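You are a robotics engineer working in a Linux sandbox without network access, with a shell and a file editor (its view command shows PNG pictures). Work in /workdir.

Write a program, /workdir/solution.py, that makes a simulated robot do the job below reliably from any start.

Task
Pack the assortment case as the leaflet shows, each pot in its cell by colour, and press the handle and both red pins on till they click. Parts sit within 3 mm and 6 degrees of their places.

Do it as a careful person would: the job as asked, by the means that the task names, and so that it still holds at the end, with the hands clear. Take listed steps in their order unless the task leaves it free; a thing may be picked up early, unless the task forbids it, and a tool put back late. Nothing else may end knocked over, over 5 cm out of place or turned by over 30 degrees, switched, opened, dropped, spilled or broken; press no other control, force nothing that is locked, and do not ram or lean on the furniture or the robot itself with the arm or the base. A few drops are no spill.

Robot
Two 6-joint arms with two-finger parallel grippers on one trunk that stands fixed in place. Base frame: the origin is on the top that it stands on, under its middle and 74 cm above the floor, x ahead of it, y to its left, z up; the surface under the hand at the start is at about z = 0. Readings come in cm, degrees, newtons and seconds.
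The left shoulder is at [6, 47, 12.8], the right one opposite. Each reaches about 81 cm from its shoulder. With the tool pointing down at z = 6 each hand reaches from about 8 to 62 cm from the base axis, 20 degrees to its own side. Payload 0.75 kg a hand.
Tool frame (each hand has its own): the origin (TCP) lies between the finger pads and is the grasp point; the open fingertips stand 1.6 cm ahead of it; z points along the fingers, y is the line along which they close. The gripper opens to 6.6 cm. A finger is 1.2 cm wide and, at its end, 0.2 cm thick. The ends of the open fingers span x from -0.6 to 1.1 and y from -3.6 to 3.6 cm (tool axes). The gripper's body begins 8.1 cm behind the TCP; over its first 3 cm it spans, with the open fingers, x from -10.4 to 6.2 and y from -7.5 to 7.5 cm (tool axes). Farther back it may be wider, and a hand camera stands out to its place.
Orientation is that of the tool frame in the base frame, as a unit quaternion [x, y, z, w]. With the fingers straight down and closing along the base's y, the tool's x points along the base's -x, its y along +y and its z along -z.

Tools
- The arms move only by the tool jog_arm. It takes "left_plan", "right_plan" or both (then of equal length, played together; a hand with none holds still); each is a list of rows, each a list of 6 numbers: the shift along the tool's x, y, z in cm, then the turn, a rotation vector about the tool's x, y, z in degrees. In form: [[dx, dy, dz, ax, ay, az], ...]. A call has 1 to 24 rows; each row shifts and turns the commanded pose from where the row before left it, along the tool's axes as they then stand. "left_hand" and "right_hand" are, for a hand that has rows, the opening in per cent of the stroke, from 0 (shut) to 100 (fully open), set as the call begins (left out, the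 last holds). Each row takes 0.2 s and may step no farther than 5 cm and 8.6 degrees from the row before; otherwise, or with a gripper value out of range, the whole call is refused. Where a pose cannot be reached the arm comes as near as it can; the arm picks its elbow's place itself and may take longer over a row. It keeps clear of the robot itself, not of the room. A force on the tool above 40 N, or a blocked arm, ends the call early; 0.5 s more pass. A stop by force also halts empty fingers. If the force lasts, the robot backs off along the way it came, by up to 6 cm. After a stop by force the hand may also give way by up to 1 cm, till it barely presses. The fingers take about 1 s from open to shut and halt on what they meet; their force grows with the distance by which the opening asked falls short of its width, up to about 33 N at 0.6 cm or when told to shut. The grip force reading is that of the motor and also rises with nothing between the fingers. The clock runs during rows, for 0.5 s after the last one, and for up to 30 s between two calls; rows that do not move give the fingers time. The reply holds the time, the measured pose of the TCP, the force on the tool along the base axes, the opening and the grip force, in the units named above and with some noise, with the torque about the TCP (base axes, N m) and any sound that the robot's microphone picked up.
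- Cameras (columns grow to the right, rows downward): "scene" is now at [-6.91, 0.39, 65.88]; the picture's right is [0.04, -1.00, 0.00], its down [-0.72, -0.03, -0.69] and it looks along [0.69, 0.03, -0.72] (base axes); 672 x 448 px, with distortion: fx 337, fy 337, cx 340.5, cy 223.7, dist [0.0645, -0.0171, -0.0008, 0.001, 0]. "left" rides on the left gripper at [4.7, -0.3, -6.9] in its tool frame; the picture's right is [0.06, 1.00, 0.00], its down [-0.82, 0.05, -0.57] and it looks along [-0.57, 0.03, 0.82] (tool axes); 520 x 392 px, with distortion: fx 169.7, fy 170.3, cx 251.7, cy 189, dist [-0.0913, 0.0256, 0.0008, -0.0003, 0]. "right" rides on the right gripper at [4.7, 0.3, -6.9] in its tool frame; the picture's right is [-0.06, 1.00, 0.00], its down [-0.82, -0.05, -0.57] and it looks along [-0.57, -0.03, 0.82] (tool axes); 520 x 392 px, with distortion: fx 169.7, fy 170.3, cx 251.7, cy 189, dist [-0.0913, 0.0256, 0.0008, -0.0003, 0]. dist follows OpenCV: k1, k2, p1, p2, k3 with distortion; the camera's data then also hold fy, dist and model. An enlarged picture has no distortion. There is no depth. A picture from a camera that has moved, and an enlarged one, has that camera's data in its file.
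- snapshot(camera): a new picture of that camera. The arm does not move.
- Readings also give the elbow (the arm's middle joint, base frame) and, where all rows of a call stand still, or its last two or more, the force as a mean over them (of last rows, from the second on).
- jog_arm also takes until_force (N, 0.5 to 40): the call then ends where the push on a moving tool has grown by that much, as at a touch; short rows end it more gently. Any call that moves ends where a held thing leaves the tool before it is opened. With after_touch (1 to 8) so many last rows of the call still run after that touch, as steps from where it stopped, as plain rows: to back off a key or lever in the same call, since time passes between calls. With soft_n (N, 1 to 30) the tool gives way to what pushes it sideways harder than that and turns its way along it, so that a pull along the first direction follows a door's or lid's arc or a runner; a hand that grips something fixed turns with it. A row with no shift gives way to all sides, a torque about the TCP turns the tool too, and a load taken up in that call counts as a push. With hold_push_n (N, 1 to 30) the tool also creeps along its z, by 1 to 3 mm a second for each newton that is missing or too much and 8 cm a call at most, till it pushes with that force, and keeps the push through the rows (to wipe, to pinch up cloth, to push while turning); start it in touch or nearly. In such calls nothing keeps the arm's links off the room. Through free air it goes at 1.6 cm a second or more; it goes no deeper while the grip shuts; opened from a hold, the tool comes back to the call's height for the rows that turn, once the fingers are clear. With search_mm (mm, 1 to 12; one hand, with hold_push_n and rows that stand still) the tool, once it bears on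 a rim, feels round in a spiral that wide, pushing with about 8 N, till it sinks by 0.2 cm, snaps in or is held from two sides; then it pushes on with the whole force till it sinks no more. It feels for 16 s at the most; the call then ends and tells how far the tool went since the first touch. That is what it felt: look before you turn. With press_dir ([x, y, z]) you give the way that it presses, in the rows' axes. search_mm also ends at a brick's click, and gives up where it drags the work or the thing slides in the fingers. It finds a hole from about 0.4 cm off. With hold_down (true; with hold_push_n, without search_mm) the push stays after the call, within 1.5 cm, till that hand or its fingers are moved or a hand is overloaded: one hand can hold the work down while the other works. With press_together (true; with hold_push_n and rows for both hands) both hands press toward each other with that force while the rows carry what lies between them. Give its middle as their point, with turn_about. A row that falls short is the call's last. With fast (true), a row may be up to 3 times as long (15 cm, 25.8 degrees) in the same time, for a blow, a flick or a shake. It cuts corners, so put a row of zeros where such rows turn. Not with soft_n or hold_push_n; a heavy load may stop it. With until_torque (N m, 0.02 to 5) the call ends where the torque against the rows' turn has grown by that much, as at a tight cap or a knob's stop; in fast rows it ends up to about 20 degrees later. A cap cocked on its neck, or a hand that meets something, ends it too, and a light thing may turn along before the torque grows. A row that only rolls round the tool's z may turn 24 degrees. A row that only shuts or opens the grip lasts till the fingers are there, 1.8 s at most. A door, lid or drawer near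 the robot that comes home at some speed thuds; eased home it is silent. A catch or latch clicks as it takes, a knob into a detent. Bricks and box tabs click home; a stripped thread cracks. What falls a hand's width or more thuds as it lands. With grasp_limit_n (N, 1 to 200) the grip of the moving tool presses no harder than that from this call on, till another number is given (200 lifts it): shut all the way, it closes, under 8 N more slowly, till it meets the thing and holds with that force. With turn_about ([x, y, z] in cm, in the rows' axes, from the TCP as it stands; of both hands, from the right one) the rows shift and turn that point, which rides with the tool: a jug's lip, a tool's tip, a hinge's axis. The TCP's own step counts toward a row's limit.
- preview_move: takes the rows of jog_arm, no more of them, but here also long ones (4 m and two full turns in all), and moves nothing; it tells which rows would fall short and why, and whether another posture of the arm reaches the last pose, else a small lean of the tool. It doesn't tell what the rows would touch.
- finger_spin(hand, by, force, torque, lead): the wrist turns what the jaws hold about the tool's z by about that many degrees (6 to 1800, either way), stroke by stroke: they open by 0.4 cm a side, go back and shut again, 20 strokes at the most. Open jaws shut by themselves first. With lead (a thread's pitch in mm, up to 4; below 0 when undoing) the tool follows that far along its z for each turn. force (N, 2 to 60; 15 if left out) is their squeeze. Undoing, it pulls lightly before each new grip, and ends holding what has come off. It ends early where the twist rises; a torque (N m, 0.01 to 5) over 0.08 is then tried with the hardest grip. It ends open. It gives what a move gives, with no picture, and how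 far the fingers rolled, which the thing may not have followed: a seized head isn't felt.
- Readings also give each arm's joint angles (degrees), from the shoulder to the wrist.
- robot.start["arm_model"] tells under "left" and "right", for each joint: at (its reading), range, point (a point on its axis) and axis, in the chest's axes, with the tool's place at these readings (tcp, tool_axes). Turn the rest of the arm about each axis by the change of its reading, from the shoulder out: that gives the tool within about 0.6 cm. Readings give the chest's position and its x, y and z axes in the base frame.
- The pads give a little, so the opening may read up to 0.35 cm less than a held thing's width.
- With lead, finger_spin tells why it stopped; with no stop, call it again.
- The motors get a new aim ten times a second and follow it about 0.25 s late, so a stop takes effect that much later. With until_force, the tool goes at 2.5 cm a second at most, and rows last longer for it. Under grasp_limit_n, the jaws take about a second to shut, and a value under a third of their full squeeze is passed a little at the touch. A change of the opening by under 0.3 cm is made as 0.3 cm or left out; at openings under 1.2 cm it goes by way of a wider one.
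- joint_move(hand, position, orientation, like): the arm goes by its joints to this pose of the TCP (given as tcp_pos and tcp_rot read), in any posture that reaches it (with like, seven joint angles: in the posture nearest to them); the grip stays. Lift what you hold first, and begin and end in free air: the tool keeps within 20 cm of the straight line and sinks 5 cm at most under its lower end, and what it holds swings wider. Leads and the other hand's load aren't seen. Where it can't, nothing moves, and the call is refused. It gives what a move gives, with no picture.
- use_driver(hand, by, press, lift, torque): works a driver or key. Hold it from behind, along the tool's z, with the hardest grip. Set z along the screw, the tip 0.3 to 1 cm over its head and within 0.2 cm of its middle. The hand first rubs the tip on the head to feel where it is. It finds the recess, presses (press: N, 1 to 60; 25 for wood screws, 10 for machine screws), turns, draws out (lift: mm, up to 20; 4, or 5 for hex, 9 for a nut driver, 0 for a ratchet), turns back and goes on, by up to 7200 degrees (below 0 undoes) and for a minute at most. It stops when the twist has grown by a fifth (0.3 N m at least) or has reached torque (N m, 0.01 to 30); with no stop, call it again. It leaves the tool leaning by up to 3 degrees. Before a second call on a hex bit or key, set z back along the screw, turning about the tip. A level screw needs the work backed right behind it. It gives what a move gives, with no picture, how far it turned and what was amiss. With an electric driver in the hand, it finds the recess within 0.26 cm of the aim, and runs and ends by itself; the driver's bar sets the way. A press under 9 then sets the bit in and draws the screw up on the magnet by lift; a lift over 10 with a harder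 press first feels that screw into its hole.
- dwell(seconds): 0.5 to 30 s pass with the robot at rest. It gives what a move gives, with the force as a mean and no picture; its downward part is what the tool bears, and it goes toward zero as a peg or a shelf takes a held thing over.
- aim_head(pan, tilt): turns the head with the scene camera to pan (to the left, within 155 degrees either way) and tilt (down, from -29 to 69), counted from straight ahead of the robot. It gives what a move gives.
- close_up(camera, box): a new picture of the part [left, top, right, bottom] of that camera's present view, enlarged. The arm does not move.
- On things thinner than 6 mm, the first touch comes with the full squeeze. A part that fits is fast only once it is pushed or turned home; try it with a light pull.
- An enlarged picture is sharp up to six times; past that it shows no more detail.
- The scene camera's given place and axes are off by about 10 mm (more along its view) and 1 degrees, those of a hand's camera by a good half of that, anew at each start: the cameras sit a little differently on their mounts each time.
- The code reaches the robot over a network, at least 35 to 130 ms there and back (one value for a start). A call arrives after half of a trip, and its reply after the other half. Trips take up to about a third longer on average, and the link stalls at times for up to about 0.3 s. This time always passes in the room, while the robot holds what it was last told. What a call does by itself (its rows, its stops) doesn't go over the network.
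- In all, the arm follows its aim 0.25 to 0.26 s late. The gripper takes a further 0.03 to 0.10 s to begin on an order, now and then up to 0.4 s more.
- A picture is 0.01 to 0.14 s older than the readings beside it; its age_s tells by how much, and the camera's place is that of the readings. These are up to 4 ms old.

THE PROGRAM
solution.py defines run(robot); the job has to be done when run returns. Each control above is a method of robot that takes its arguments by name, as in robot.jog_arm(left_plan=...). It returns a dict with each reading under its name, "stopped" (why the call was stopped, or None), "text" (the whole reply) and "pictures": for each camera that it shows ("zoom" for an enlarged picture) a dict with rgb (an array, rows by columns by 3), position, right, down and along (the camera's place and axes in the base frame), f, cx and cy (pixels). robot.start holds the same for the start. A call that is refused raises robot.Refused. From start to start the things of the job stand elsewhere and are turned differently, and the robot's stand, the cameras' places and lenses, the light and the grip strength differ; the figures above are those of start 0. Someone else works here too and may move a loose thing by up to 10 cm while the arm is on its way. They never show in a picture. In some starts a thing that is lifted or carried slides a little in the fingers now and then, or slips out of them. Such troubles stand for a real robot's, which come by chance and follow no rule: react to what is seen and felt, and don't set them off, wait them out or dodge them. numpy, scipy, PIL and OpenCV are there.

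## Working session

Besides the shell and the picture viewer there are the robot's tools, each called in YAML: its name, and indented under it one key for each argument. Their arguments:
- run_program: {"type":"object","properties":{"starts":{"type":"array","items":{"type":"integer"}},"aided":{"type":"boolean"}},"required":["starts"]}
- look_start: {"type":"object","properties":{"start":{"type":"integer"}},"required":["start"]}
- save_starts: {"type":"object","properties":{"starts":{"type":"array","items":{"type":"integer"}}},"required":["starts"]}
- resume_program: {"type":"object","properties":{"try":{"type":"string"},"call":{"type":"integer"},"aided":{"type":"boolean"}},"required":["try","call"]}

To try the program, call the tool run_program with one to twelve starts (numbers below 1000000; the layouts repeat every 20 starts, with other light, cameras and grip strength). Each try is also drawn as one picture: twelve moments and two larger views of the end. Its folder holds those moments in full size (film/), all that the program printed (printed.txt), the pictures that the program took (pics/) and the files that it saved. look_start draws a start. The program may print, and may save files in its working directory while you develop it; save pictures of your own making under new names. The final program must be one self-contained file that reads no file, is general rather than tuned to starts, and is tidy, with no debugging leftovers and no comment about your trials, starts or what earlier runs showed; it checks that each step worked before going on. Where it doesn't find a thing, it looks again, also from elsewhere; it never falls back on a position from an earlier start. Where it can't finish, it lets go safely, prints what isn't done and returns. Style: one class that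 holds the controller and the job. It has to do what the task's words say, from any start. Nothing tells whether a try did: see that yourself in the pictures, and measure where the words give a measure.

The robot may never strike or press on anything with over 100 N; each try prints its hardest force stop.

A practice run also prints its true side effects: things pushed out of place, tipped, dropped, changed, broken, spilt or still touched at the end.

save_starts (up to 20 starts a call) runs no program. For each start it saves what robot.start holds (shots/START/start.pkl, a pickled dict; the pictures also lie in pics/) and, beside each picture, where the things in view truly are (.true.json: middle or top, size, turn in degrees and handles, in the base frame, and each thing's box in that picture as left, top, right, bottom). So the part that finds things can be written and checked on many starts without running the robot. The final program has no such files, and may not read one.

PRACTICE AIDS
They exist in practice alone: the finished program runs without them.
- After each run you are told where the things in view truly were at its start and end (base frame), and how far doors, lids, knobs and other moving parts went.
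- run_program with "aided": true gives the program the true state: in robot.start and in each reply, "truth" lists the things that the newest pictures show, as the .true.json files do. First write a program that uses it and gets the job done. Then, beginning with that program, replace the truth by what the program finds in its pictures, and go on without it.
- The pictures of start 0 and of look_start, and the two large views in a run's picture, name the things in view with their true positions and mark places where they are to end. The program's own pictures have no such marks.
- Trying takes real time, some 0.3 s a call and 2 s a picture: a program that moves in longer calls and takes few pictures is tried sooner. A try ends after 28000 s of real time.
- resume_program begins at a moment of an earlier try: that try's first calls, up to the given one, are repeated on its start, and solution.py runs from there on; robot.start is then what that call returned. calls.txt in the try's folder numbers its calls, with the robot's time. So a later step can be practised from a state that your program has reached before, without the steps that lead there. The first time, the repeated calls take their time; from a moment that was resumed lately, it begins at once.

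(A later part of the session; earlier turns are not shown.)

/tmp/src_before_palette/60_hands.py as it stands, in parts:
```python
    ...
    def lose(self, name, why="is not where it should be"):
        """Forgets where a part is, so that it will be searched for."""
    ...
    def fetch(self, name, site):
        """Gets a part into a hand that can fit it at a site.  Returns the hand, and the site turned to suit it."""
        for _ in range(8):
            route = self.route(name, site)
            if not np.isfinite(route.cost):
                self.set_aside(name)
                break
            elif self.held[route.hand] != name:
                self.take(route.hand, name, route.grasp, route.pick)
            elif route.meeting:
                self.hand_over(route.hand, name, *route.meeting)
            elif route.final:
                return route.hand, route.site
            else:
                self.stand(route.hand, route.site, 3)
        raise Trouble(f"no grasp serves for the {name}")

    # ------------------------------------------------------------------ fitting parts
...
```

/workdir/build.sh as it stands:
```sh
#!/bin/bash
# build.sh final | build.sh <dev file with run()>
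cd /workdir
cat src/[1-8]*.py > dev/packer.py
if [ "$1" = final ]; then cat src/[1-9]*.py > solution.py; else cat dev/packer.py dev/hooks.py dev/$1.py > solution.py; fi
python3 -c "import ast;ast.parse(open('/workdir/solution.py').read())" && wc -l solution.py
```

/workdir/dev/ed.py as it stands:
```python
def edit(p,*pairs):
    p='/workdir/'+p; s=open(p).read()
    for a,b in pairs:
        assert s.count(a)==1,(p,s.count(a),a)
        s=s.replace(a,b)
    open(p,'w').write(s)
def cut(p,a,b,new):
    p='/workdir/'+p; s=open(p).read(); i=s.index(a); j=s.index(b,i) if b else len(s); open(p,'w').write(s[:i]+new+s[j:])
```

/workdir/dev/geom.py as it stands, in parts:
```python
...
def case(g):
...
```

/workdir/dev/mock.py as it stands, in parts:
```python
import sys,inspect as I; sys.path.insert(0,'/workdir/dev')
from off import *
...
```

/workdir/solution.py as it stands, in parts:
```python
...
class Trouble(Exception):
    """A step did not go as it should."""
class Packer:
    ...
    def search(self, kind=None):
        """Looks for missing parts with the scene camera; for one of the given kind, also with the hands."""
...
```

```bash
cd /workdir && cat > /tmp/e.py <<'EOF'
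import sys; sys.path.insert(0,'/workdir/dev')
from ed import *
edit('src/60_hands.py',("""        raise Trouble(f"no grasp serves for the {name}")
""","""        self.lose(name, "offers no grasp that serves")
"""))
EOF
python3 /tmp/e.py; ./build.sh final && python3 -W ignore dev/mock.py 1 | tail -3; python3 -m pyflakes solution.py 2>&1 | head
```

```text
1981 solution.py
   handle 1 5.7 left pick - meet 34 56 cpu 0.2
   pin 1 3.9 right pick 30 put 30 cpu 0.2
   rows 2261 pics 186 t 8
python3.13: No module named pyflakes
```

run_program:
  starts: [200,201,202,203,204,205,206,207,208,209]

```text
start 200: the program ran to its end; ended at 905 s after 660 calls; force stops 0; side effects: none; picture: runs/019_start200/film.png
truly, at the start (base frame, cm): long divider middle [47.0, 28.5, 2.3], turned -90.0 degrees; short divider middle [37.0, 31.5, 2.3], turned 0.0 degrees; short divider middle [37.0, 27.5, 2.3], turned 0.0 degrees; short divider middle [37.0, 23.5, 2.3], turned 0.0 degrees; blue-lidded pot middle [39.0, -21.5, 3.6], turned -90.0 degrees; yellow-lidded pot middle [32.6, -15.3, 3.6], turned -90.0 degrees; green-lidded pot middle [45.4, -21.5, 3.6], turned -90.0 degrees; red-lidded pot middle [32.6, -27.7, 3.6], turned -90.0 degrees; red-lidded pot middle [52.8, -35.6, 1.6], turned -156.0 degrees; blue-lidded pot middle [39.0, -27.7, 3.6], turned -90.0 degrees; yellow-lidded pot middle [32.6, -21.5, 3.6], turned -90.0 degrees; green-lidded pot middle [39.0, -15.3, 3.6], turned -90.0 degrees; clear case lid middle [44.0, 3.0, 3.2], turned -90.0 degrees; black case handle middle [27.0, 27.5, 2.7], turned -90.0 degrees; red locking pin middle [26.5, -18.7, 4.4], turned -90.0 degrees; red locking pin middle [26.5, -24.3, 4.4], turned -90.0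 degrees
truly, at the end (base frame, cm): long divider middle [31.2, 2.9, 2.5], turned -90.0 degrees; short divider middle [31.2, 7.8, 2.5], turned 0.0 degrees; short divider middle [31.1, 3.0, 2.5], turned 0.0 degrees; short divider middle [31.3, -2.0, 2.5], turned 0.0 degrees; blue-lidded pot middle [33.6, 10.3, 3.8], turned -30.0 degrees; yellow-lidded pot middle [33.7, 5.4, 3.8], turned -75.0 degrees; green-lidded pot middle [28.6, -4.5, 3.8], turned -77.0 degrees; red-lidded pot middle [33.7, -4.4, 3.8], turned -61.0 degrees; red-lidded pot middle [28.7, 10.3, 3.8], turned -116.0 degrees; blue-lidded pot middle [28.6, 5.3, 3.8], turned -75.0 degrees; yellow-lidded pot middle [28.7, 0.4, 3.8], turned 0.0 degrees; green-lidded pot middle [33.6, 0.5, 3.8], turned -75.0 degrees; clear case lid middle [31.2, 2.9, 5.6], turned -90.0 degrees; black case handle middle [31.2, 2.9, 8.8], turned 90.0 degrees; red locking pin middle [31.1, 14.3, 5.3], turned -43.0 degrees; red locking pin middle [31.3, -8.4, 5.3], turned -45.0 degrees
Trying again: the short divider 1 does not go in.
The case is packed, closed and pinned.

start 201: the program ran to its end; ended at 996 s after 716 calls; force stops 0; side effects: none; picture: runs/019_start201/film.png
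truly, at the start (base frame, cm): long divider middle [47.0, 28.5, 2.3], turned -90.0 degrees; short divider middle [37.0, 31.5, 2.3], turned 0.0 degrees; short divider middle [37.0, 27.5, 2.3], turned 0.0 degrees; short divider middle [37.0, 23.5, 2.3], turned 0.0 degrees; blue-lidded pot middle [39.0, -21.5, 3.6], turned -90.0 degrees; yellow-lidded pot middle [32.6, -15.3, 3.6], turned -90.0 degrees; green-lidded pot middle [45.4, -21.5, 3.6], turned -90.0 degrees; red-lidded pot middle [32.6, -27.7, 3.6], turned -90.0 degrees; red-lidded pot middle [54.0, -31.7, 1.6], turned 79.0 degrees; blue-lidded pot middle [39.0, -27.7, 3.6], turned -90.0 degrees; yellow-lidded pot middle [32.6, -21.5, 3.6], turned -90.0 degrees; green-lidded pot middle [39.0, -15.3, 3.6], turned -90.0 degrees; clear case lid middle [44.0, 3.0, 3.2], turned -90.0 degrees; black case handle middle [26.6, 35.5, 1.7], turned 142.0 degrees; red locking pin middle [26.5, -18.7, 4.4], turned -90.0 degrees; red locking pin middle [26.5, -24.3, 4.4], turned -90.0 degrees
truly, at the end (base frame, cm): long divider middle [31.2, 2.9, 2.5], turned -90.0 degrees; short divider middle [31.3, 7.8, 2.5], turned 0.0 degrees; short divider middle [31.2, 3.0, 2.5], turned 0.0 degrees; short divider middle [31.2, -2.0, 2.5], turned 0.0 degrees; blue-lidded pot middle [33.7, 10.2, 3.8], turned -30.0 degrees; yellow-lidded pot middle [33.7, 5.4, 3.8], turned -75.0 degrees; green-lidded pot middle [28.8, -4.5, 3.8], turned -75.0 degrees; red-lidded pot middle [33.7, -4.3, 3.8], turned -60.0 degrees; red-lidded pot middle [28.8, 10.3, 3.8], turned 175.0 degrees; blue-lidded pot middle [28.7, 5.5, 3.8], turned 14.0 degrees; yellow-lidded pot middle [28.7, 0.5, 3.8], turned -90.0 degrees; green-lidded pot middle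 [33.7, 0.5, 3.8], turned -75.0 degrees; clear case lid middle [31.3, 2.9, 5.6], turned -90.0 degrees; black case handle middle [31.3, 2.9, 8.8], turned 90.0 degrees; red locking pin middle [31.2, 14.3, 5.3], turned -43.0 degrees; red locking pin middle [31.2, -8.4, 5.3], turned -49.0 degrees
Trying again: the blue pot 2 sits askew.
The case is packed, closed and pinned.

start 202: the program ran to its end; ended at 966 s after 688 calls; force stops 0; side effects: none; picture: runs/019_start202/film.png
truly, at the start (base frame, cm): long divider middle [42.0, 28.5, 2.3], turned -90.0 degrees; short divider middle [32.0, 31.5, 2.3], turned 0.0 degrees; short divider middle [32.0, 27.5, 2.3], turned 0.0 degrees; short divider middle [32.0, 23.5, 2.3], turned 0.0 degrees; blue-lidded pot middle [34.0, -21.5, 3.6], turned -90.0 degrees; yellow-lidded pot middle [27.6, -15.3, 3.6], turned -90.0 degrees; green-lidded pot middle [40.4, -21.5, 3.6], turned -90.0 degrees; red-lidded pot middle [27.5, -37.2, 2.0], turned -156.0 degrees; red-lidded pot middle [41.0, -36.7, 1.6], turned -3.0 degrees; blue-lidded pot middle [34.0, -27.7, 3.6], turned -90.0 degrees; yellow-lidded pot middle [27.6, -21.5, 3.6], turned -90.0 degrees; green-lidded pot middle [34.0, -15.3, 3.6], turned -90.0 degrees; clear case lid middle [39.0, 3.0, 3.2], turned -90.0 degrees; black case handle middle [16.9, 32.0, 1.8], turned -93.0 degrees; red locking pin middle [21.5, -18.7, 4.4], turned -90.0 degrees; red locking pin middle [21.5, -24.3, 4.4], turned -90.0 degrees
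truly, at the end (base frame, cm): long divider middle [26.1, 3.1, 2.5], turned -90.0 degrees; short divider middle [26.1, 7.9, 2.5], turned 0.0 degrees; short divider middle [26.1, 3.1, 2.5], turned 0.0 degrees; short divider middle [26.1, -1.9, 2.5], turned -180.0 degrees; blue-lidded pot middle [28.5, 10.3, 3.8], turned -89.0 degrees; yellow-lidded pot middle [28.5, 5.5, 3.8], turned -88.0 degrees; green-lidded pot middle [23.7, -4.4, 3.8], turned -91.0 degrees; red-lidded pot middle [28.5, -4.3, 3.8], turned 100.0 degrees; red-lidded pot middle [23.6, 10.4, 3.8], turned -70.0 degrees; blue-lidded pot middle [23.6, 5.5, 3.8], turned -90.0 degrees; yellow-lidded pot middle [23.6, 0.5, 3.8], turned 0.0 degrees; green-lidded pot middle [28.5, 0.6, 3.8], turned -75.0 degrees; clear case lid middle [26.1, 3.0, 5.6], turned -90.0 degrees; black case handle middle [26.1, 3.0, 8.8], turned -90.0 degrees; red locking pin middle [26.1, 14.4, 5.3], turned -131.0 degrees; red locking pin middle [26.1, -8.3, 5.3], turned -60.0 degrees
The case is packed, closed and pinned.

start 203: the program ran to its end; ended at 938 s after 676 calls; force stops 0; side effects: none; picture: runs/019_start203/film.png
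truly, at the start (base frame, cm): long divider middle [47.0, 28.5, 2.3], turned -90.0 degrees; short divider middle [37.0, 31.5, 2.3], turned 0.0 degrees; short divider middle [37.0, 27.5, 2.3], turned 0.0 degrees; short divider middle [37.0, 23.5, 2.3], turned 0.0 degrees; blue-lidded pot middle [39.0, -21.5, 3.6], turned -90.0 degrees; yellow-lidded pot middle [32.6, -15.3, 3.6], turned -90.0 degrees; green-lidded pot middle [45.4, -21.5, 3.6], turned -90.0 degrees; red-lidded pot middle [29.1, -32.8, 3.4], turned 160.0 degrees; red-lidded pot middle [44.9, -32.4, 3.4], turned 98.0 degrees; blue-lidded pot middle [38.4, -32.9, 3.4], turned 92.0 degrees; yellow-lidded pot middle [32.6, -21.5, 3.6], turned -90.0 degrees; green-lidded pot middle [39.0, -15.3, 3.6], turned -90.0 degrees; clear case lid middle [44.0, 3.0, 3.2], turned -90.0 degrees; black case handle middle [22.3, 21.7, 1.4], turned 127.0 degrees; red locking pin middle [26.5, -18.7, 4.4], turned -90.0 degrees; red locking pin middle [26.5, -24.3, 4.4], turned -90.0 degrees
truly, at the end (base frame, cm): long divider middle [31.1, 2.9, 2.5], turned -90.0 degrees; short divider middle [31.1, 7.8, 2.5], turned 0.0 degrees; short divider middle [31.2, 2.9, 2.5], turned 0.0 degrees; short divider middle [31.2, -1.9, 2.5], turned 0.0 degrees; blue-lidded pot middle [33.5, 10.2, 3.8], turned -120.0 degrees; yellow-lidded pot middle [33.5, 5.4, 3.8], turned -106.0 degrees; green-lidded pot middle [28.8, -4.6, 3.8], turned 14.0 degrees; red-lidded pot middle [33.6, -4.4, 3.8], turned -171.0 degrees; red-lidded pot middle [28.6, 10.3, 3.8], turned 158.0 degrees; blue-lidded pot middle [28.8, 5.4, 3.8], turned 107.0 degrees; yellow-lidded pot middle [28.6, 0.5, 3.8], turned -90.0 degrees; green-lidded pot middle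 [33.6, 0.5, 3.8], turned -90.0 degrees; clear case lid middle [31.2, 3.0, 5.6], turned -90.0 degrees; black case handle middle [31.2, 3.0, 8.8], turned 90.0 degrees; red locking pin middle [31.1, 14.4, 5.3], turned -134.0 degrees; red locking pin middle [31.1, -8.5, 5.3], turned -45.0 degrees
The case is packed, closed and pinned.

start 204: the program ran to its end; ended at 876 s after 658 calls; force stops 0; side effects: none; picture: runs/019_start204/film.png
truly, at the start (base frame, cm): long divider middle [42.0, 23.5, 2.3], turned -90.0 degrees; short divider middle [32.0, 26.5, 2.3], turned 0.0 degrees; short divider middle [32.0, 22.5, 2.3], turned 0.0 degrees; short divider middle [32.0, 18.5, 2.3], turned 0.0 degrees; blue-lidded pot middle [34.0, -26.5, 3.6], turned -90.0 degrees; yellow-lidded pot middle [27.6, -20.3, 3.6], turned -90.0 degrees; green-lidded pot middle [40.4, -26.5, 3.6], turned -90.0 degrees; red-lidded pot middle [27.6, -32.7, 3.6], turned -90.0 degrees; red-lidded pot middle [40.3, -36.9, 3.4], turned -138.0 degrees; blue-lidded pot middle [34.0, -32.7, 3.6], turned -90.0 degrees; yellow-lidded pot middle [27.6, -26.5, 3.6], turned -90.0 degrees; green-lidded pot middle [34.0, -20.3, 3.6], turned -90.0 degrees; clear case lid middle [39.0, -2.0, 3.2], turned -90.0 degrees; black case handle middle [21.5, 30.2, 1.7], turned -166.0 degrees; red locking pin middle [21.5, -23.7, 4.4], turned -90.0 degrees; red locking pin middle [21.5, -29.3, 4.4], turned -90.0 degrees
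truly, at the end (base frame, cm): long divider middle [26.2, -2.1, 2.5], turned -90.0 degrees; short divider middle [26.3, 2.8, 2.5], turned 0.0 degrees; short divider middle [26.3, -2.0, 2.5], turned 0.0 degrees; short divider middle [26.2, -7.0, 2.5], turned 0.0 degrees; blue-lidded pot middle [28.7, 5.2, 3.8], turned -61.0 degrees; yellow-lidded pot middle [28.7, 0.4, 3.8], turned -75.0 degrees; green-lidded pot middle [23.7, -9.5, 3.8], turned -77.0 degrees; red-lidded pot middle [28.7, -9.5, 3.8], turned -60.0 degrees; red-lidded pot middle [23.8, 5.2, 3.8], turned -108.0 degrees; blue-lidded pot middle [23.7, 0.4, 3.8], turned -76.0 degrees; yellow-lidded pot middle [23.7, -4.5, 3.8], turned -90.0 degrees; green-lidded pot middle [28.7, -4.5, 3.8], turned -75.0 degrees; clear case lid middle [26.2, -2.1, 5.6], turned -90.0 degrees; black case handle middle [26.2, -2.1, 8.8], turned 90.0 degrees; red locking pin middle [26.2, 9.3, 5.3], turned -109.0 degrees; red locking pin middle [26.2, -13.5, 5.3], turned -45.0 degrees
Trying again: the pin 1 does not go in.
The case is packed, closed and pinned.

start 205: the program ran to its end; ended at 938 s after 649 calls; force stops 0; side effects: none; picture: runs/019_start205/film.png
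truly, at the start (base frame, cm): long divider middle [47.0, 28.5, 2.3], turned -90.0 degrees; short divider middle [37.0, 31.5, 2.3], turned 0.0 degrees; short divider middle [37.0, 27.5, 2.3], turned 0.0 degrees; short divider middle [37.0, 23.5, 2.3], turned 0.0 degrees; blue-lidded pot middle [39.0, -21.5, 3.6], turned -90.0 degrees; yellow-lidded pot middle [32.6, -15.3, 3.6], turned -90.0 degrees; green-lidded pot middle [49.3, -24.4, 3.4], turned -23.0 degrees; red-lidded pot middle [32.6, -27.7, 3.6], turned -90.0 degrees; red-lidded pot middle [45.8, -31.8, 3.4], turned -90.0 degrees; blue-lidded pot middle [39.0, -27.7, 3.6], turned -90.0 degrees; yellow-lidded pot middle [32.6, -21.5, 3.6], turned -90.0 degrees; green-lidded pot middle [39.0, -15.3, 3.6], turned -90.0 degrees; clear case lid middle [44.0, 3.0, 3.2], turned -90.0 degrees; black case handle middle [23.5, 22.7, 1.5], turned -90.0 degrees; red locking pin middle [26.5, -18.7, 4.4], turned -90.0 degrees; red locking pin middle [26.5, -24.3, 4.4], turned -90.0 degrees
truly, at the end (base frame, cm): long divider middle [31.1, 2.9, 2.5], turned -90.0 degrees; short divider middle [31.2, 7.8, 2.5], turned 0.0 degrees; short divider middle [31.2, 2.9, 2.5], turned 0.0 degrees; short divider middle [31.1, -2.0, 2.5], turned 180.0 degrees; blue-lidded pot middle [33.5, 10.3, 3.8], turned -30.0 degrees; yellow-lidded pot middle [33.6, 5.4, 3.8], turned -75.0 degrees; green-lidded pot middle [28.7, -4.4, 3.8], turned 54.0 degrees; red-lidded pot middle [33.6, -4.5, 3.8], turned -60.0 degrees; red-lidded pot middle [28.7, 10.2, 3.8], turned -45.0 degrees; blue-lidded pot middle [28.7, 5.4, 3.8], turned -76.0 degrees; yellow-lidded pot middle [28.7, 0.6, 3.8], turned 4.0 degrees; green-lidded pot middle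 [33.5, 0.5, 3.8], turned -75.0 degrees; clear case lid middle [31.1, 3.0, 5.6], turned -90.0 degrees; black case handle middle [31.1, 3.0, 8.8], turned -90.0 degrees; red locking pin middle [31.2, 14.3, 5.3], turned -132.0 degrees; red locking pin middle [31.1, -8.4, 5.3], turned -48.0 degrees
The case is packed, closed and pinned.

start 206: the program ran to its end; ended at 983 s after 710 calls; force stops 0; side effects: none; picture: runs/019_start206/film.png
truly, at the start (base frame, cm): long divider middle [47.0, 28.5, 2.3], turned -90.0 degrees; short divider middle [37.0, 31.5, 2.3], turned 0.0 degrees; short divider middle [37.0, 27.5, 2.3], turned 0.0 degrees; short divider middle [37.0, 23.5, 2.3], turned 0.0 degrees; blue-lidded pot middle [39.0, -21.5, 3.6], turned -90.0 degrees; yellow-lidded pot middle [32.6, -15.3, 3.6], turned -90.0 degrees; green-lidded pot middle [45.4, -21.5, 3.6], turned -90.0 degrees; red-lidded pot middle [32.5, -32.9, 3.4], turned -12.0 degrees; red-lidded pot middle [49.2, -31.6, 3.4], turned -134.0 degrees; blue-lidded pot middle [37.7, -37.0, 1.6], turned 2.0 degrees; yellow-lidded pot middle [32.6, -21.5, 3.6], turned -90.0 degrees; green-lidded pot middle [39.0, -15.3, 3.6], turned -90.0 degrees; clear case lid middle [44.0, 3.0, 3.2], turned -90.0 degrees; black case handle middle [22.9, 23.3, 1.4], turned -129.0 degrees; red locking pin middle [26.5, -18.7, 4.4], turned -90.0 degrees; red locking pin middle [26.5, -24.3, 4.4], turned -90.0 degrees
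truly, at the end (base frame, cm): long divider middle [31.1, 3.1, 2.5], turned 90.0 degrees; short divider middle [31.1, 8.0, 2.5], turned 0.0 degrees; short divider middle [31.1, 3.1, 2.5], turned 0.0 degrees; short divider middle [31.1, -1.9, 2.5], turned 0.0 degrees; blue-lidded pot middle [33.6, 10.4, 3.8], turned -120.0 degrees; yellow-lidded pot middle [33.5, 5.5, 3.8], turned -105.0 degrees; green-lidded pot middle [28.6, -4.4, 3.8], turned -76.0 degrees; red-lidded pot middle [33.6, -4.3, 3.8], turned 18.0 degrees; red-lidded pot middle [28.7, 10.4, 3.8], turned -119.0 degrees; blue-lidded pot middle [28.6, 5.5, 3.8], turned -64.0 degrees; yellow-lidded pot middle [28.6, 0.6, 3.8], turned -90.0 degrees; green-lidded pot middle [33.5, 0.7, 3.8], turned -75.0 degrees; clear case lid middle [31.1, 3.0, 5.6], turned -90.0 degrees; black case handle middle [31.1, 3.0, 8.8], turned 91.0 degrees; red locking pin middle [31.1, 14.5, 5.3], turned -134.0 degrees; red locking pin middle [31.1, -8.4, 5.3], turned -48.0 degrees
Trying again: the long divider 1 does not go down.
The case is packed, closed and pinned.

start 207: the program ran to its end; ended at 1095 s after 793 calls; force stops 0; side effects: none; picture: runs/019_start207/film.png
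truly, at the start (base frame, cm): long divider middle [47.0, 18.5, 2.3], turned -90.0 degrees; short divider middle [37.0, 21.5, 2.3], turned 0.0 degrees; short divider middle [37.0, 17.5, 2.3], turned 0.0 degrees; short divider middle [37.0, 13.5, 2.3], turned 0.0 degrees; blue-lidded pot middle [39.0, -31.5, 3.6], turned -90.0 degrees; yellow-lidded pot middle [32.6, -25.3, 3.6], turned -90.0 degrees; green-lidded pot middle [45.4, -31.5, 3.6], turned -90.0 degrees; red-lidded pot middle [32.6, -37.7, 3.6], turned -90.0 degrees; red-lidded pot middle [43.1, -47.4, 2.0], turned 3.0 degrees; blue-lidded pot middle [39.0, -37.7, 3.6], turned -90.0 degrees; yellow-lidded pot middle [32.6, -31.5, 3.6], turned -90.0 degrees; green-lidded pot middle [39.0, -25.3, 3.6], turned -90.0 degrees; clear case lid middle [44.0, -7.0, 3.2], turned -90.0 degrees; black case handle middle [23.5, 18.1, 1.7], turned 110.0 degrees; red locking pin middle [26.5, -28.7, 4.4], turned -90.0 degrees; red locking pin middle [26.5, -34.3, 4.4], turned -90.0 degrees
truly, at the end (base frame, cm): long divider middle [31.3, -7.1, 2.5], turned -90.0 degrees; short divider middle [31.3, -2.2, 2.5], turned 0.0 degrees; short divider middle [31.3, -7.0, 2.5], turned -180.0 degrees; short divider middle [31.3, -12.0, 2.5], turned 0.0 degrees; blue-lidded pot middle [33.7, 0.3, 3.8], turned -61.0 degrees; yellow-lidded pot middle [33.8, -4.6, 3.8], turned -75.0 degrees; green-lidded pot middle [28.7, -14.5, 3.8], turned -58.0 degrees; red-lidded pot middle [33.7, -14.5, 3.8], turned -43.0 degrees; red-lidded pot middle [28.7, 0.3, 3.8], turned 79.0 degrees; blue-lidded pot middle [28.8, -4.6, 3.8], turned -58.0 degrees; yellow-lidded pot middle [28.9, -9.5, 3.8], turned -76.0 degrees; green-lidded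 pot middle [33.7, -9.6, 3.8], turned -61.0 degrees; clear case lid middle [31.2, -7.1, 5.6], turned -90.0 degrees; black case handle middle [31.2, -7.1, 8.8], turned -89.0 degrees; red locking pin middle [31.2, 4.3, 5.3], turned -50.0 degrees; red locking pin middle [31.3, -18.4, 5.3], turned -32.0 degrees
Trying again: the short divider 2 does not go down.
Trying again: the short divider 2 offers no grasp that serves.
The case is packed, closed and pinned.

start 208: the program ran to its end; ended at 1022 s after 728 calls; force stops 0; side effects: none; picture: runs/019_start208/film.png
truly, at the start (base frame, cm): long divider middle [47.0, 33.5, 2.3], turned -90.0 degrees; short divider middle [37.0, 36.5, 2.3], turned 0.0 degrees; short divider middle [37.0, 32.5, 2.3], turned 0.0 degrees; short divider middle [37.0, 28.5, 2.3], turned 0.0 degrees; blue-lidded pot middle [39.0, -16.5, 3.6], turned -90.0 degrees; yellow-lidded pot middle [32.6, -10.3, 3.6], turned -90.0 degrees; green-lidded pot middle [45.4, -16.5, 3.6], turned -90.0 degrees; red-lidded pot middle [32.6, -22.7, 3.6], turned -90.0 degrees; red-lidded pot middle [41.0, -31.5, 1.6], turned -178.0 degrees; blue-lidded pot middle [39.0, -22.7, 3.6], turned -90.0 degrees; yellow-lidded pot middle [32.6, -16.5, 3.6], turned -90.0 degrees; green-lidded pot middle [39.0, -10.3, 3.6], turned -90.0 degrees; clear case lid middle [45.4, 7.0, 3.2], turned 88.0 degrees; black case handle middle [27.2, 35.1, 1.7], turned 71.0 degrees; red locking pin middle [26.5, -13.7, 4.4], turned -90.0 degrees; red locking pin middle [26.5, -19.3, 4.4], turned -90.0 degrees
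truly, at the end (base frame, cm): long divider middle [31.1, 8.0, 2.5], turned -90.0 degrees; short divider middle [31.1, 12.8, 2.5], turned 0.0 degrees; short divider middle [31.1, 8.0, 2.5], turned 0.0 degrees; short divider middle [31.1, 3.1, 2.5], turned 0.0 degrees; blue-lidded pot middle [33.7, 15.3, 3.8], turned -31.0 degrees; yellow-lidded pot middle [33.7, 10.5, 3.8], turned -106.0 degrees; green-lidded pot middle [28.5, 0.6, 3.8], turned -76.0 degrees; red-lidded pot middle [33.6, 0.6, 3.8], turned -75.0 degrees; red-lidded pot middle [28.7, 15.5, 3.8], turned 121.0 degrees; blue-lidded pot middle [28.7, 10.5, 3.8], turned -75.0 degrees; yellow-lidded pot middle [28.6, 5.5, 3.8], turned -90.0 degrees; green-lidded pot middle [33.6, 5.4, 3.8], turned -79.0 degrees; clear case lid middle [31.1, 8.0, 5.6], turned 90.0 degrees; black case handle middle [31.1, 8.0, 8.8], turned 90.0 degrees; red locking pin middle [31.2, 19.4, 5.3], turned -104.0 degrees; red locking pin middle [31.1, -3.3, 5.4], turned -47.0 degrees
The case is packed, closed and pinned.

start 209: the program ran to its end; ended at 1031 s after 711 calls; force stops 0; side effects: none; picture: runs/019_start209/film.png
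truly, at the start (base frame, cm): long divider middle [42.0, 33.5, 2.3], turned -90.0 degrees; short divider middle [32.0, 36.5, 2.3], turned 0.0 degrees; short divider middle [32.0, 32.5, 2.3], turned 0.0 degrees; short divider middle [32.0, 28.5, 2.3], turned 0.0 degrees; blue-lidded pot middle [34.0, -16.5, 3.6], turned -90.0 degrees; yellow-lidded pot middle [27.6, -10.3, 3.6], turned -90.0 degrees; green-lidded pot middle [40.4, -16.5, 3.6], turned -90.0 degrees; red-lidded pot middle [30.0, -32.3, 2.0], turned 134.0 degrees; red-lidded pot middle [43.1, -27.5, 3.4], turned -88.0 degrees; blue-lidded pot middle [37.3, -31.5, 1.6], turned 175.0 degrees; yellow-lidded pot middle [27.6, -16.5, 3.6], turned -90.0 degrees; green-lidded pot middle [34.0, -10.3, 3.6], turned -90.0 degrees; clear case lid middle [39.0, 8.0, 3.2], turned -90.0 degrees; black case handle middle [21.3, 36.3, 1.7], turned 164.0 degrees; red locking pin middle [21.5, -13.7, 4.4], turned -90.0 degrees; red locking pin middle [21.5, -19.3, 4.4], turned -90.0 degrees
truly, at the end (base frame, cm): long divider middle [26.2, 8.0, 2.5], turned -90.0 degrees; short divider middle [26.2, 12.8, 2.5], turned 0.0 degrees; short divider middle [26.2, 7.9, 2.5], turned 0.0 degrees; short divider middle [26.1, 3.1, 2.5], turned 0.0 degrees; blue-lidded pot middle [28.6, 15.2, 3.8], turned -106.0 degrees; yellow-lidded pot middle [28.7, 10.5, 3.8], turned -91.0 degrees; green-lidded pot middle [23.7, 0.7, 3.8], turned 7.0 degrees; red-lidded pot middle [23.6, 15.3, 3.8], turned 71.0 degrees; red-lidded pot middle [28.5, 0.6, 3.8], turned -64.0 degrees; blue-lidded pot middle [23.7, 10.4, 3.8], turned 26.0 degrees; yellow-lidded pot middle [23.6, 5.5, 3.8], turned -104.0 degrees; green-lidded pot middle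 [28.6, 5.5, 3.8], turned -90.0 degrees; clear case lid middle [26.2, 8.0, 5.6], turned -90.0 degrees; black case handle middle [26.2, 8.0, 8.8], turned -90.0 degrees; red locking pin middle [26.2, 19.4, 5.3], turned -103.0 degrees; red locking pin middle [26.1, -3.4, 5.3], turned -60.0 degrees
The case is packed, closed and pinned.
```

```bash
cd /workdir && ls runs/019_start207 && cat runs/019_start207/printed.txt | head; cp solution.py /tmp/final_019.py; grep -il "truly" -r runs/019_start207 --include=*.txt --include=*.json | head
```

```text
calls.txt
film
film.png
pics
printed.txt
solution.py
Trying again: the short divider 2 does not go down.
Trying again: the short divider 2 offers no grasp that serves.
The case is packed, closed and pinned.
```

View /workdir/runs/019_start207/film.png

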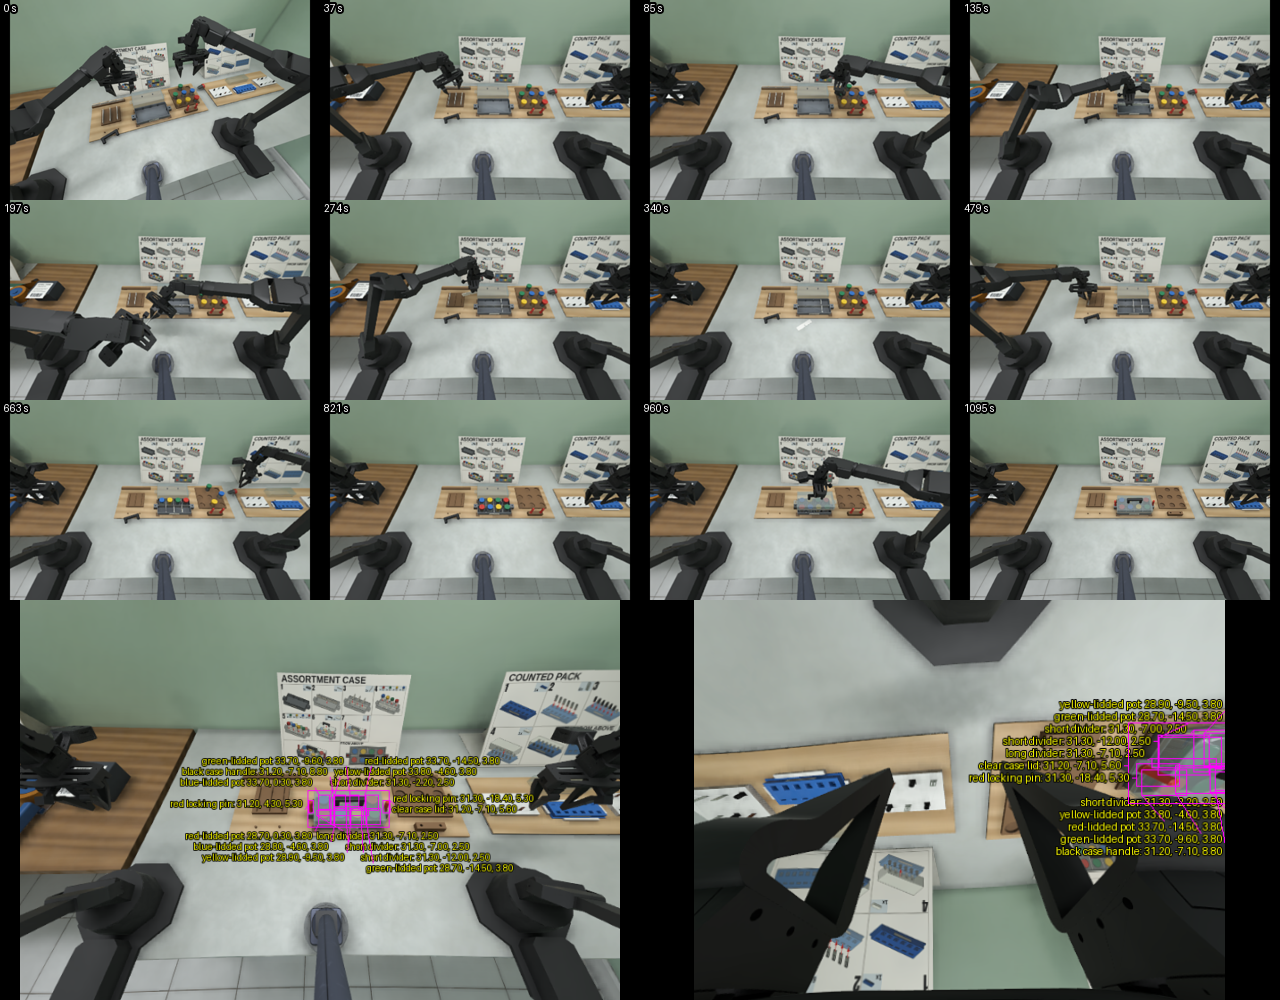

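```bash
cd /workdir && cat > dev/judge.py <<'EOF'
import sys,numpy as np
# each line: start | case x y (nominal) | 4 dividers, 8 pots (b y g r r b y g), lid, handle, 2 pins as x y
CELL={'b':[(2.48,7.38),(-2.48,2.45)],'y':[(2.48,2.45),(-2.48,-2.45)],'g':[(2.48,-2.45),(-2.48,-7.38)],'r':[(2.48,-7.38),(-2.48,7.38)]}
W=[[(0,0)]]+3*[[(0,4.9),(0,0),(0,-4.9)]]+[CELL[c] for c in 'bygrrbyg']+2*[[(0,0)]]+2*[[(0,11.4),(0,-11.4)]]
for l in sys.stdin:
    v=np.array(l.split(),float); c=v[1:3]; P=v[3:].reshape(-1,2)
    D=np.array([min((p-c-w for w in ws),key=np.linalg.norm) for p,ws in zip(P,W)]); case=D[[0,1,2,3,14,15]].mean(0)
    print(int(v[0]),'case shift',case.round(2),'worst from the case %.2f'%np.linalg.norm(D-case,axis=1).max(),'worst from its first place %.2f'%np.linalg.norm(D,axis=1).max(),'pot bias',(D[4:12]-case).mean(0).round(2))
EOF
python3 dev/judge.py <<'EOF'
200 31.2 3 31.2 2.9 31.2 7.8 31.1 3.0 31.3 -2.0 33.6 10.3 33.7 5.4 28.6 -4.5 33.7 -4.4 28.7 10.3 28.6 5.3 28.7 0.4 33.6 0.5 31.2 2.9 31.2 2.9 31.1 14.3 31.3 -8.4
201 31.2 3 31.2 2.9 31.3 7.8 31.2 3.0 31.2 -2.0 33.7 10.2 33.7 5.4 28.8 -4.5 33.7 -4.3 28.8 10.3 28.7 5.5 28.7 0.5 33.7 0.5 31.3 2.9 31.3 2.9 31.2 14.3 31.2 -8.4
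202 26.2 3 26.1 3.1 26.1 7.9 26.1 3.1 26.1 -1.9 28.5 10.3 28.5 5.5 23.7 -4.4 28.5 -4.3 23.6 10.4 23.6 5.5 23.6 0.5 28.5 0.6 26.1 3.0 26.1 3.0 26.1 14.4 26.1 -8.3
203 31.2 3 31.1 2.9 31.1 7.8 31.2 2.9 31.2 -1.9 33.5 10.2 33.5 5.4 28.8 -4.6 33.6 -4.4 28.6 10.3 28.8 5.4 28.6 0.5 33.6 0.5 31.2 3.0 31.2 3.0 31.1 14.4 31.1 -8.5
204 26.2 -2 26.2 -2.1 26.3 2.8 26.3 -2.0 26.2 -7.0 28.7 5.2 28.7 0.4 23.7 -9.5 28.7 -9.5 23.8 5.2 23.7 0.4 23.7 -4.5 28.7 -4.5 26.2 -2.1 26.2 -2.1 26.2 9.3 26.2 -13.5
205 31.2 3 31.1 2.9 31.2 7.8 31.2 2.9 31.1 -2.0 33.5 10.3 33.6 5.4 28.7 -4.4 33.6 -4.5 28.7 10.2 28.7 5.4 28.7 0.6 33.5 0.5 31.1 3.0 31.1 3.0 31.2 14.3 31.1 -8.4
206 31.2 3 31.1 3.1 31.1 8.0 31.1 3.1 31.1 -1.9 33.6 10.4 33.5 5.5 28.6 -4.4 33.6 -4.3 28.7 10.4 28.6 5.5 28.6 0.6 33.5 0.7 31.1 3.0 31.1 3.0 31.1 14.5 31.1 -8.4
207 31.2 -7 31.3 -7.1 31.3 -2.2 31.3 -7.0 31.3 -12.0 33.7 0.3 33.8 -4.6 28.7 -14.5 33.7 -14.5 28.7 0.3 28.8 -4.6 28.9 -9.5 33.7 -9.6 31.2 -7.1 31.2 -7.1 31.2 4.3 31.3 -18.4
208 31.2 8 31.1 8.0 31.1 12.8 31.1 8.0 31.1 3.1 33.7 15.3 33.7 10.5 28.5 0.6 33.6 0.6 28.7 15.5 28.7 10.5 28.6 5.5 33.6 5.4 31.1 8.0 31.1 8.0 31.2 19.4 31.1 -3.3
209 26.2 8 26.2 8.0 26.2 12.8 26.2 7.9 26.1 3.1 28.6 15.2 28.7 10.5 23.7 0.7 23.6 15.3 28.5 0.6 23.7 10.4 23.6 5.5 28.6 5.5 26.2 8.0 26.2 8.0 26.2 19.4 26.1 -3.4
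EOF
python3 - <<'EOF'
import ast,re,collections
src=open('/workdir/solution.py').read(); t=ast.parse(src)
names=collections.Counter(re.findall(r'[A-Za-z_]\w*',src))
defs=[n.name for n in ast.walk(t) if isinstance(n,(ast.FunctionDef,ast.ClassDef))]+[x.id for n in t.body if isinstance(n,ast.Assign) for y in n.targets for x in ast.walk(y) if isinstance(x,ast.Name)]
print('used once:',[d for d in defs if names[d]<2])
attrs=collections.Counter((n.attr,type(n.ctx).__name__) for n in ast.walk(t) if isinstance(n,ast.Attribute) and isinstance(n.value,ast.Name) and n.value.id=='self')
print('stored never loaded',[a for a,c in attrs if c=='Store' and (a,'Load') not in attrs])
for f in ast.walk(t):
    if isinstance(f,ast.FunctionDef):
        st={n.id for n in ast.walk(f) if isinstance(n,ast.Name) and isinstance(n.ctx,ast.Store)}|{a.arg for a in f.args.args}; ld={n.id for n in ast.walk(f) if isinstance(n,ast.Name) and isinstance(n.ctx,ast.Load)}
        if st-ld-{'_'}: print('unused in',f.name,st-ld)
print('long lines',[(i+1,len(l)) for i,l in enumerate(src.split('\n')) if len(l)>120])
print([l for l in src.split('\n') if re.search(r'open\(|print\(|truth|pickle|import |start \d|trial',l)])
print('steady:',[l.strip() for l in src.split('\n') if 'steady' in l])
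print('classes',[n.name for n in ast.walk(t) if isinstance(n,ast.ClassDef)])
EOF
```

```text
200 case shift [ 0.   -0.07] worst from the case 0.15 worst from its first place 0.19 pot bias [-0.05 -0.02]
201 case shift [ 0.02 -0.07] worst from the case 0.15 worst from its first place 0.18 pot bias [0.01 0.02]
202 case shift [-0.1   0.05] worst from the case 0.15 worst from its first place 0.20 pot bias [-0.04 -0.04]
203 case shift [-0.07 -0.07] worst from the case 0.21 worst from its first place 0.25 pot bias [-0.01 -0.02]
204 case shift [ 0.03 -0.08] worst from the case 0.11 worst from its first place 0.20 pot bias [-0.02 -0.02]
205 case shift [-0.05 -0.08] worst from the case 0.14 worst from its first place 0.20 pot bias [-0.03  0.02]
206 case shift [-0.1   0.07] worst from the case 0.12 worst from its first place 0.23 pot bias [-0.01 -0.02]
207 case shift [ 0.08 -0.07] worst from the case 0.12 worst from its first place 0.19 pot bias [-0.03 -0.02]
208 case shift [-0.08 -0.  ] worst from the case 0.15 worst from its first place 0.22 pot bias [ 0.02 -0.01]
209 case shift [-0.03 -0.03] worst from the case 0.15 worst from its first place 0.20 pot bias [-0.04 -0.  ]
used once: ['__init__']
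stored never loaded []
unused in report {'self'}
long lines [(155, 126), (184, 125), (251, 123), (293, 122), (658, 124), (781, 125), (983, 127), (996, 122), (1008, 121), (1014, 123), (1137, 124), (1174, 122), (1278, 122), (1400, 125), (1590, 124), (1593, 126), (1724, 125), (1792, 121), (1863, 126)]
['import itertools', 'import re', 'from collections import Counter, namedtuple', 'import cv2', 'import numpy as np', 'from scipy.linalg import block_diag', 'from scipy.spatial.transform import Rotation', '        print(f"Trying again: {trouble}.")', '            print("The case is packed, closed and pinned.")', '            print(f"Stopping: {trouble}.  Not done: {undone if steps else \'the whole job\'}.")', '            print(f"The arms are not folded back: {trouble}.")']
steady: ['self.in_step, self.steady = dict.fromkeys(HANDS, False), dict.fromkeys(HANDS, False)', 'self.steady[hand] = self.share(match, fixed) > 0.4', 'if self.steady[hand]:']
classes ['Trouble', 'Packer']
```

```bash
cd /workdir && ls && wc -l solution.py && cmp solution.py /tmp/final_019.py && echo same && cat build.sh && grep -n "steady" solution.py | head -20 && awk 'length>120' solution.py | wc -l && cat dev/judge.py
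```

```text
build.sh
dev
pics
runs
shots
solution.py
src
start0
1981 solution.py
same
#!/bin/bash
# build.sh final | build.sh <dev file with run()>
cd /workdir
cat src/[1-8]*.py > dev/packer.py
if [ "$1" = final ]; then cat src/[1-9]*.py > solution.py; else cat dev/packer.py dev/hooks.py dev/$1.py > solution.py; fi
python3 -c "import ast;ast.parse(open('/workdir/solution.py').read())" && wc -l solution.py
290:        self.in_step, self.steady = dict.fromkeys(HANDS, False), dict.fromkeys(HANDS, False)
866:            self.steady[hand] = self.share(match, fixed) > 0.4
867:            if self.steady[hand]:
19
import sys,numpy as np
# each line: start | case x y (nominal) | 4 dividers, 8 pots (b y g r r b y g), lid, handle, 2 pins as x y
CELL={'b':[(2.48,7.38),(-2.48,2.45)],'y':[(2.48,2.45),(-2.48,-2.45)],'g':[(2.48,-2.45),(-2.48,-7.38)],'r':[(2.48,-7.38),(-2.48,7.38)]}
W=[[(0,0)]]+3*[[(0,4.9),(0,0),(0,-4.9)]]+[CELL[c] for c in 'bygrrbyg']+2*[[(0,0)]]+2*[[(0,11.4),(0,-11.4)]]
for l in sys.stdin:
    v=np.array(l.split(),float); c=v[1:3]; P=v[3:].reshape(-1,2)
    D=np.array([min((p-c-w for w in ws),key=np.linalg.norm) for p,ws in zip(P,W)]); case=D[[0,1,2,3,14,15]].mean(0)
    print(int(v[0]),'case shift',case.round(2),'worst from the case %.2f'%np.linalg.norm(D-case,axis=1).max(),'worst from its first place %.2f'%np.linalg.norm(D,axis=1).max(),'pot bias',(D[4:12]-case).mean(0).round(2))
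```

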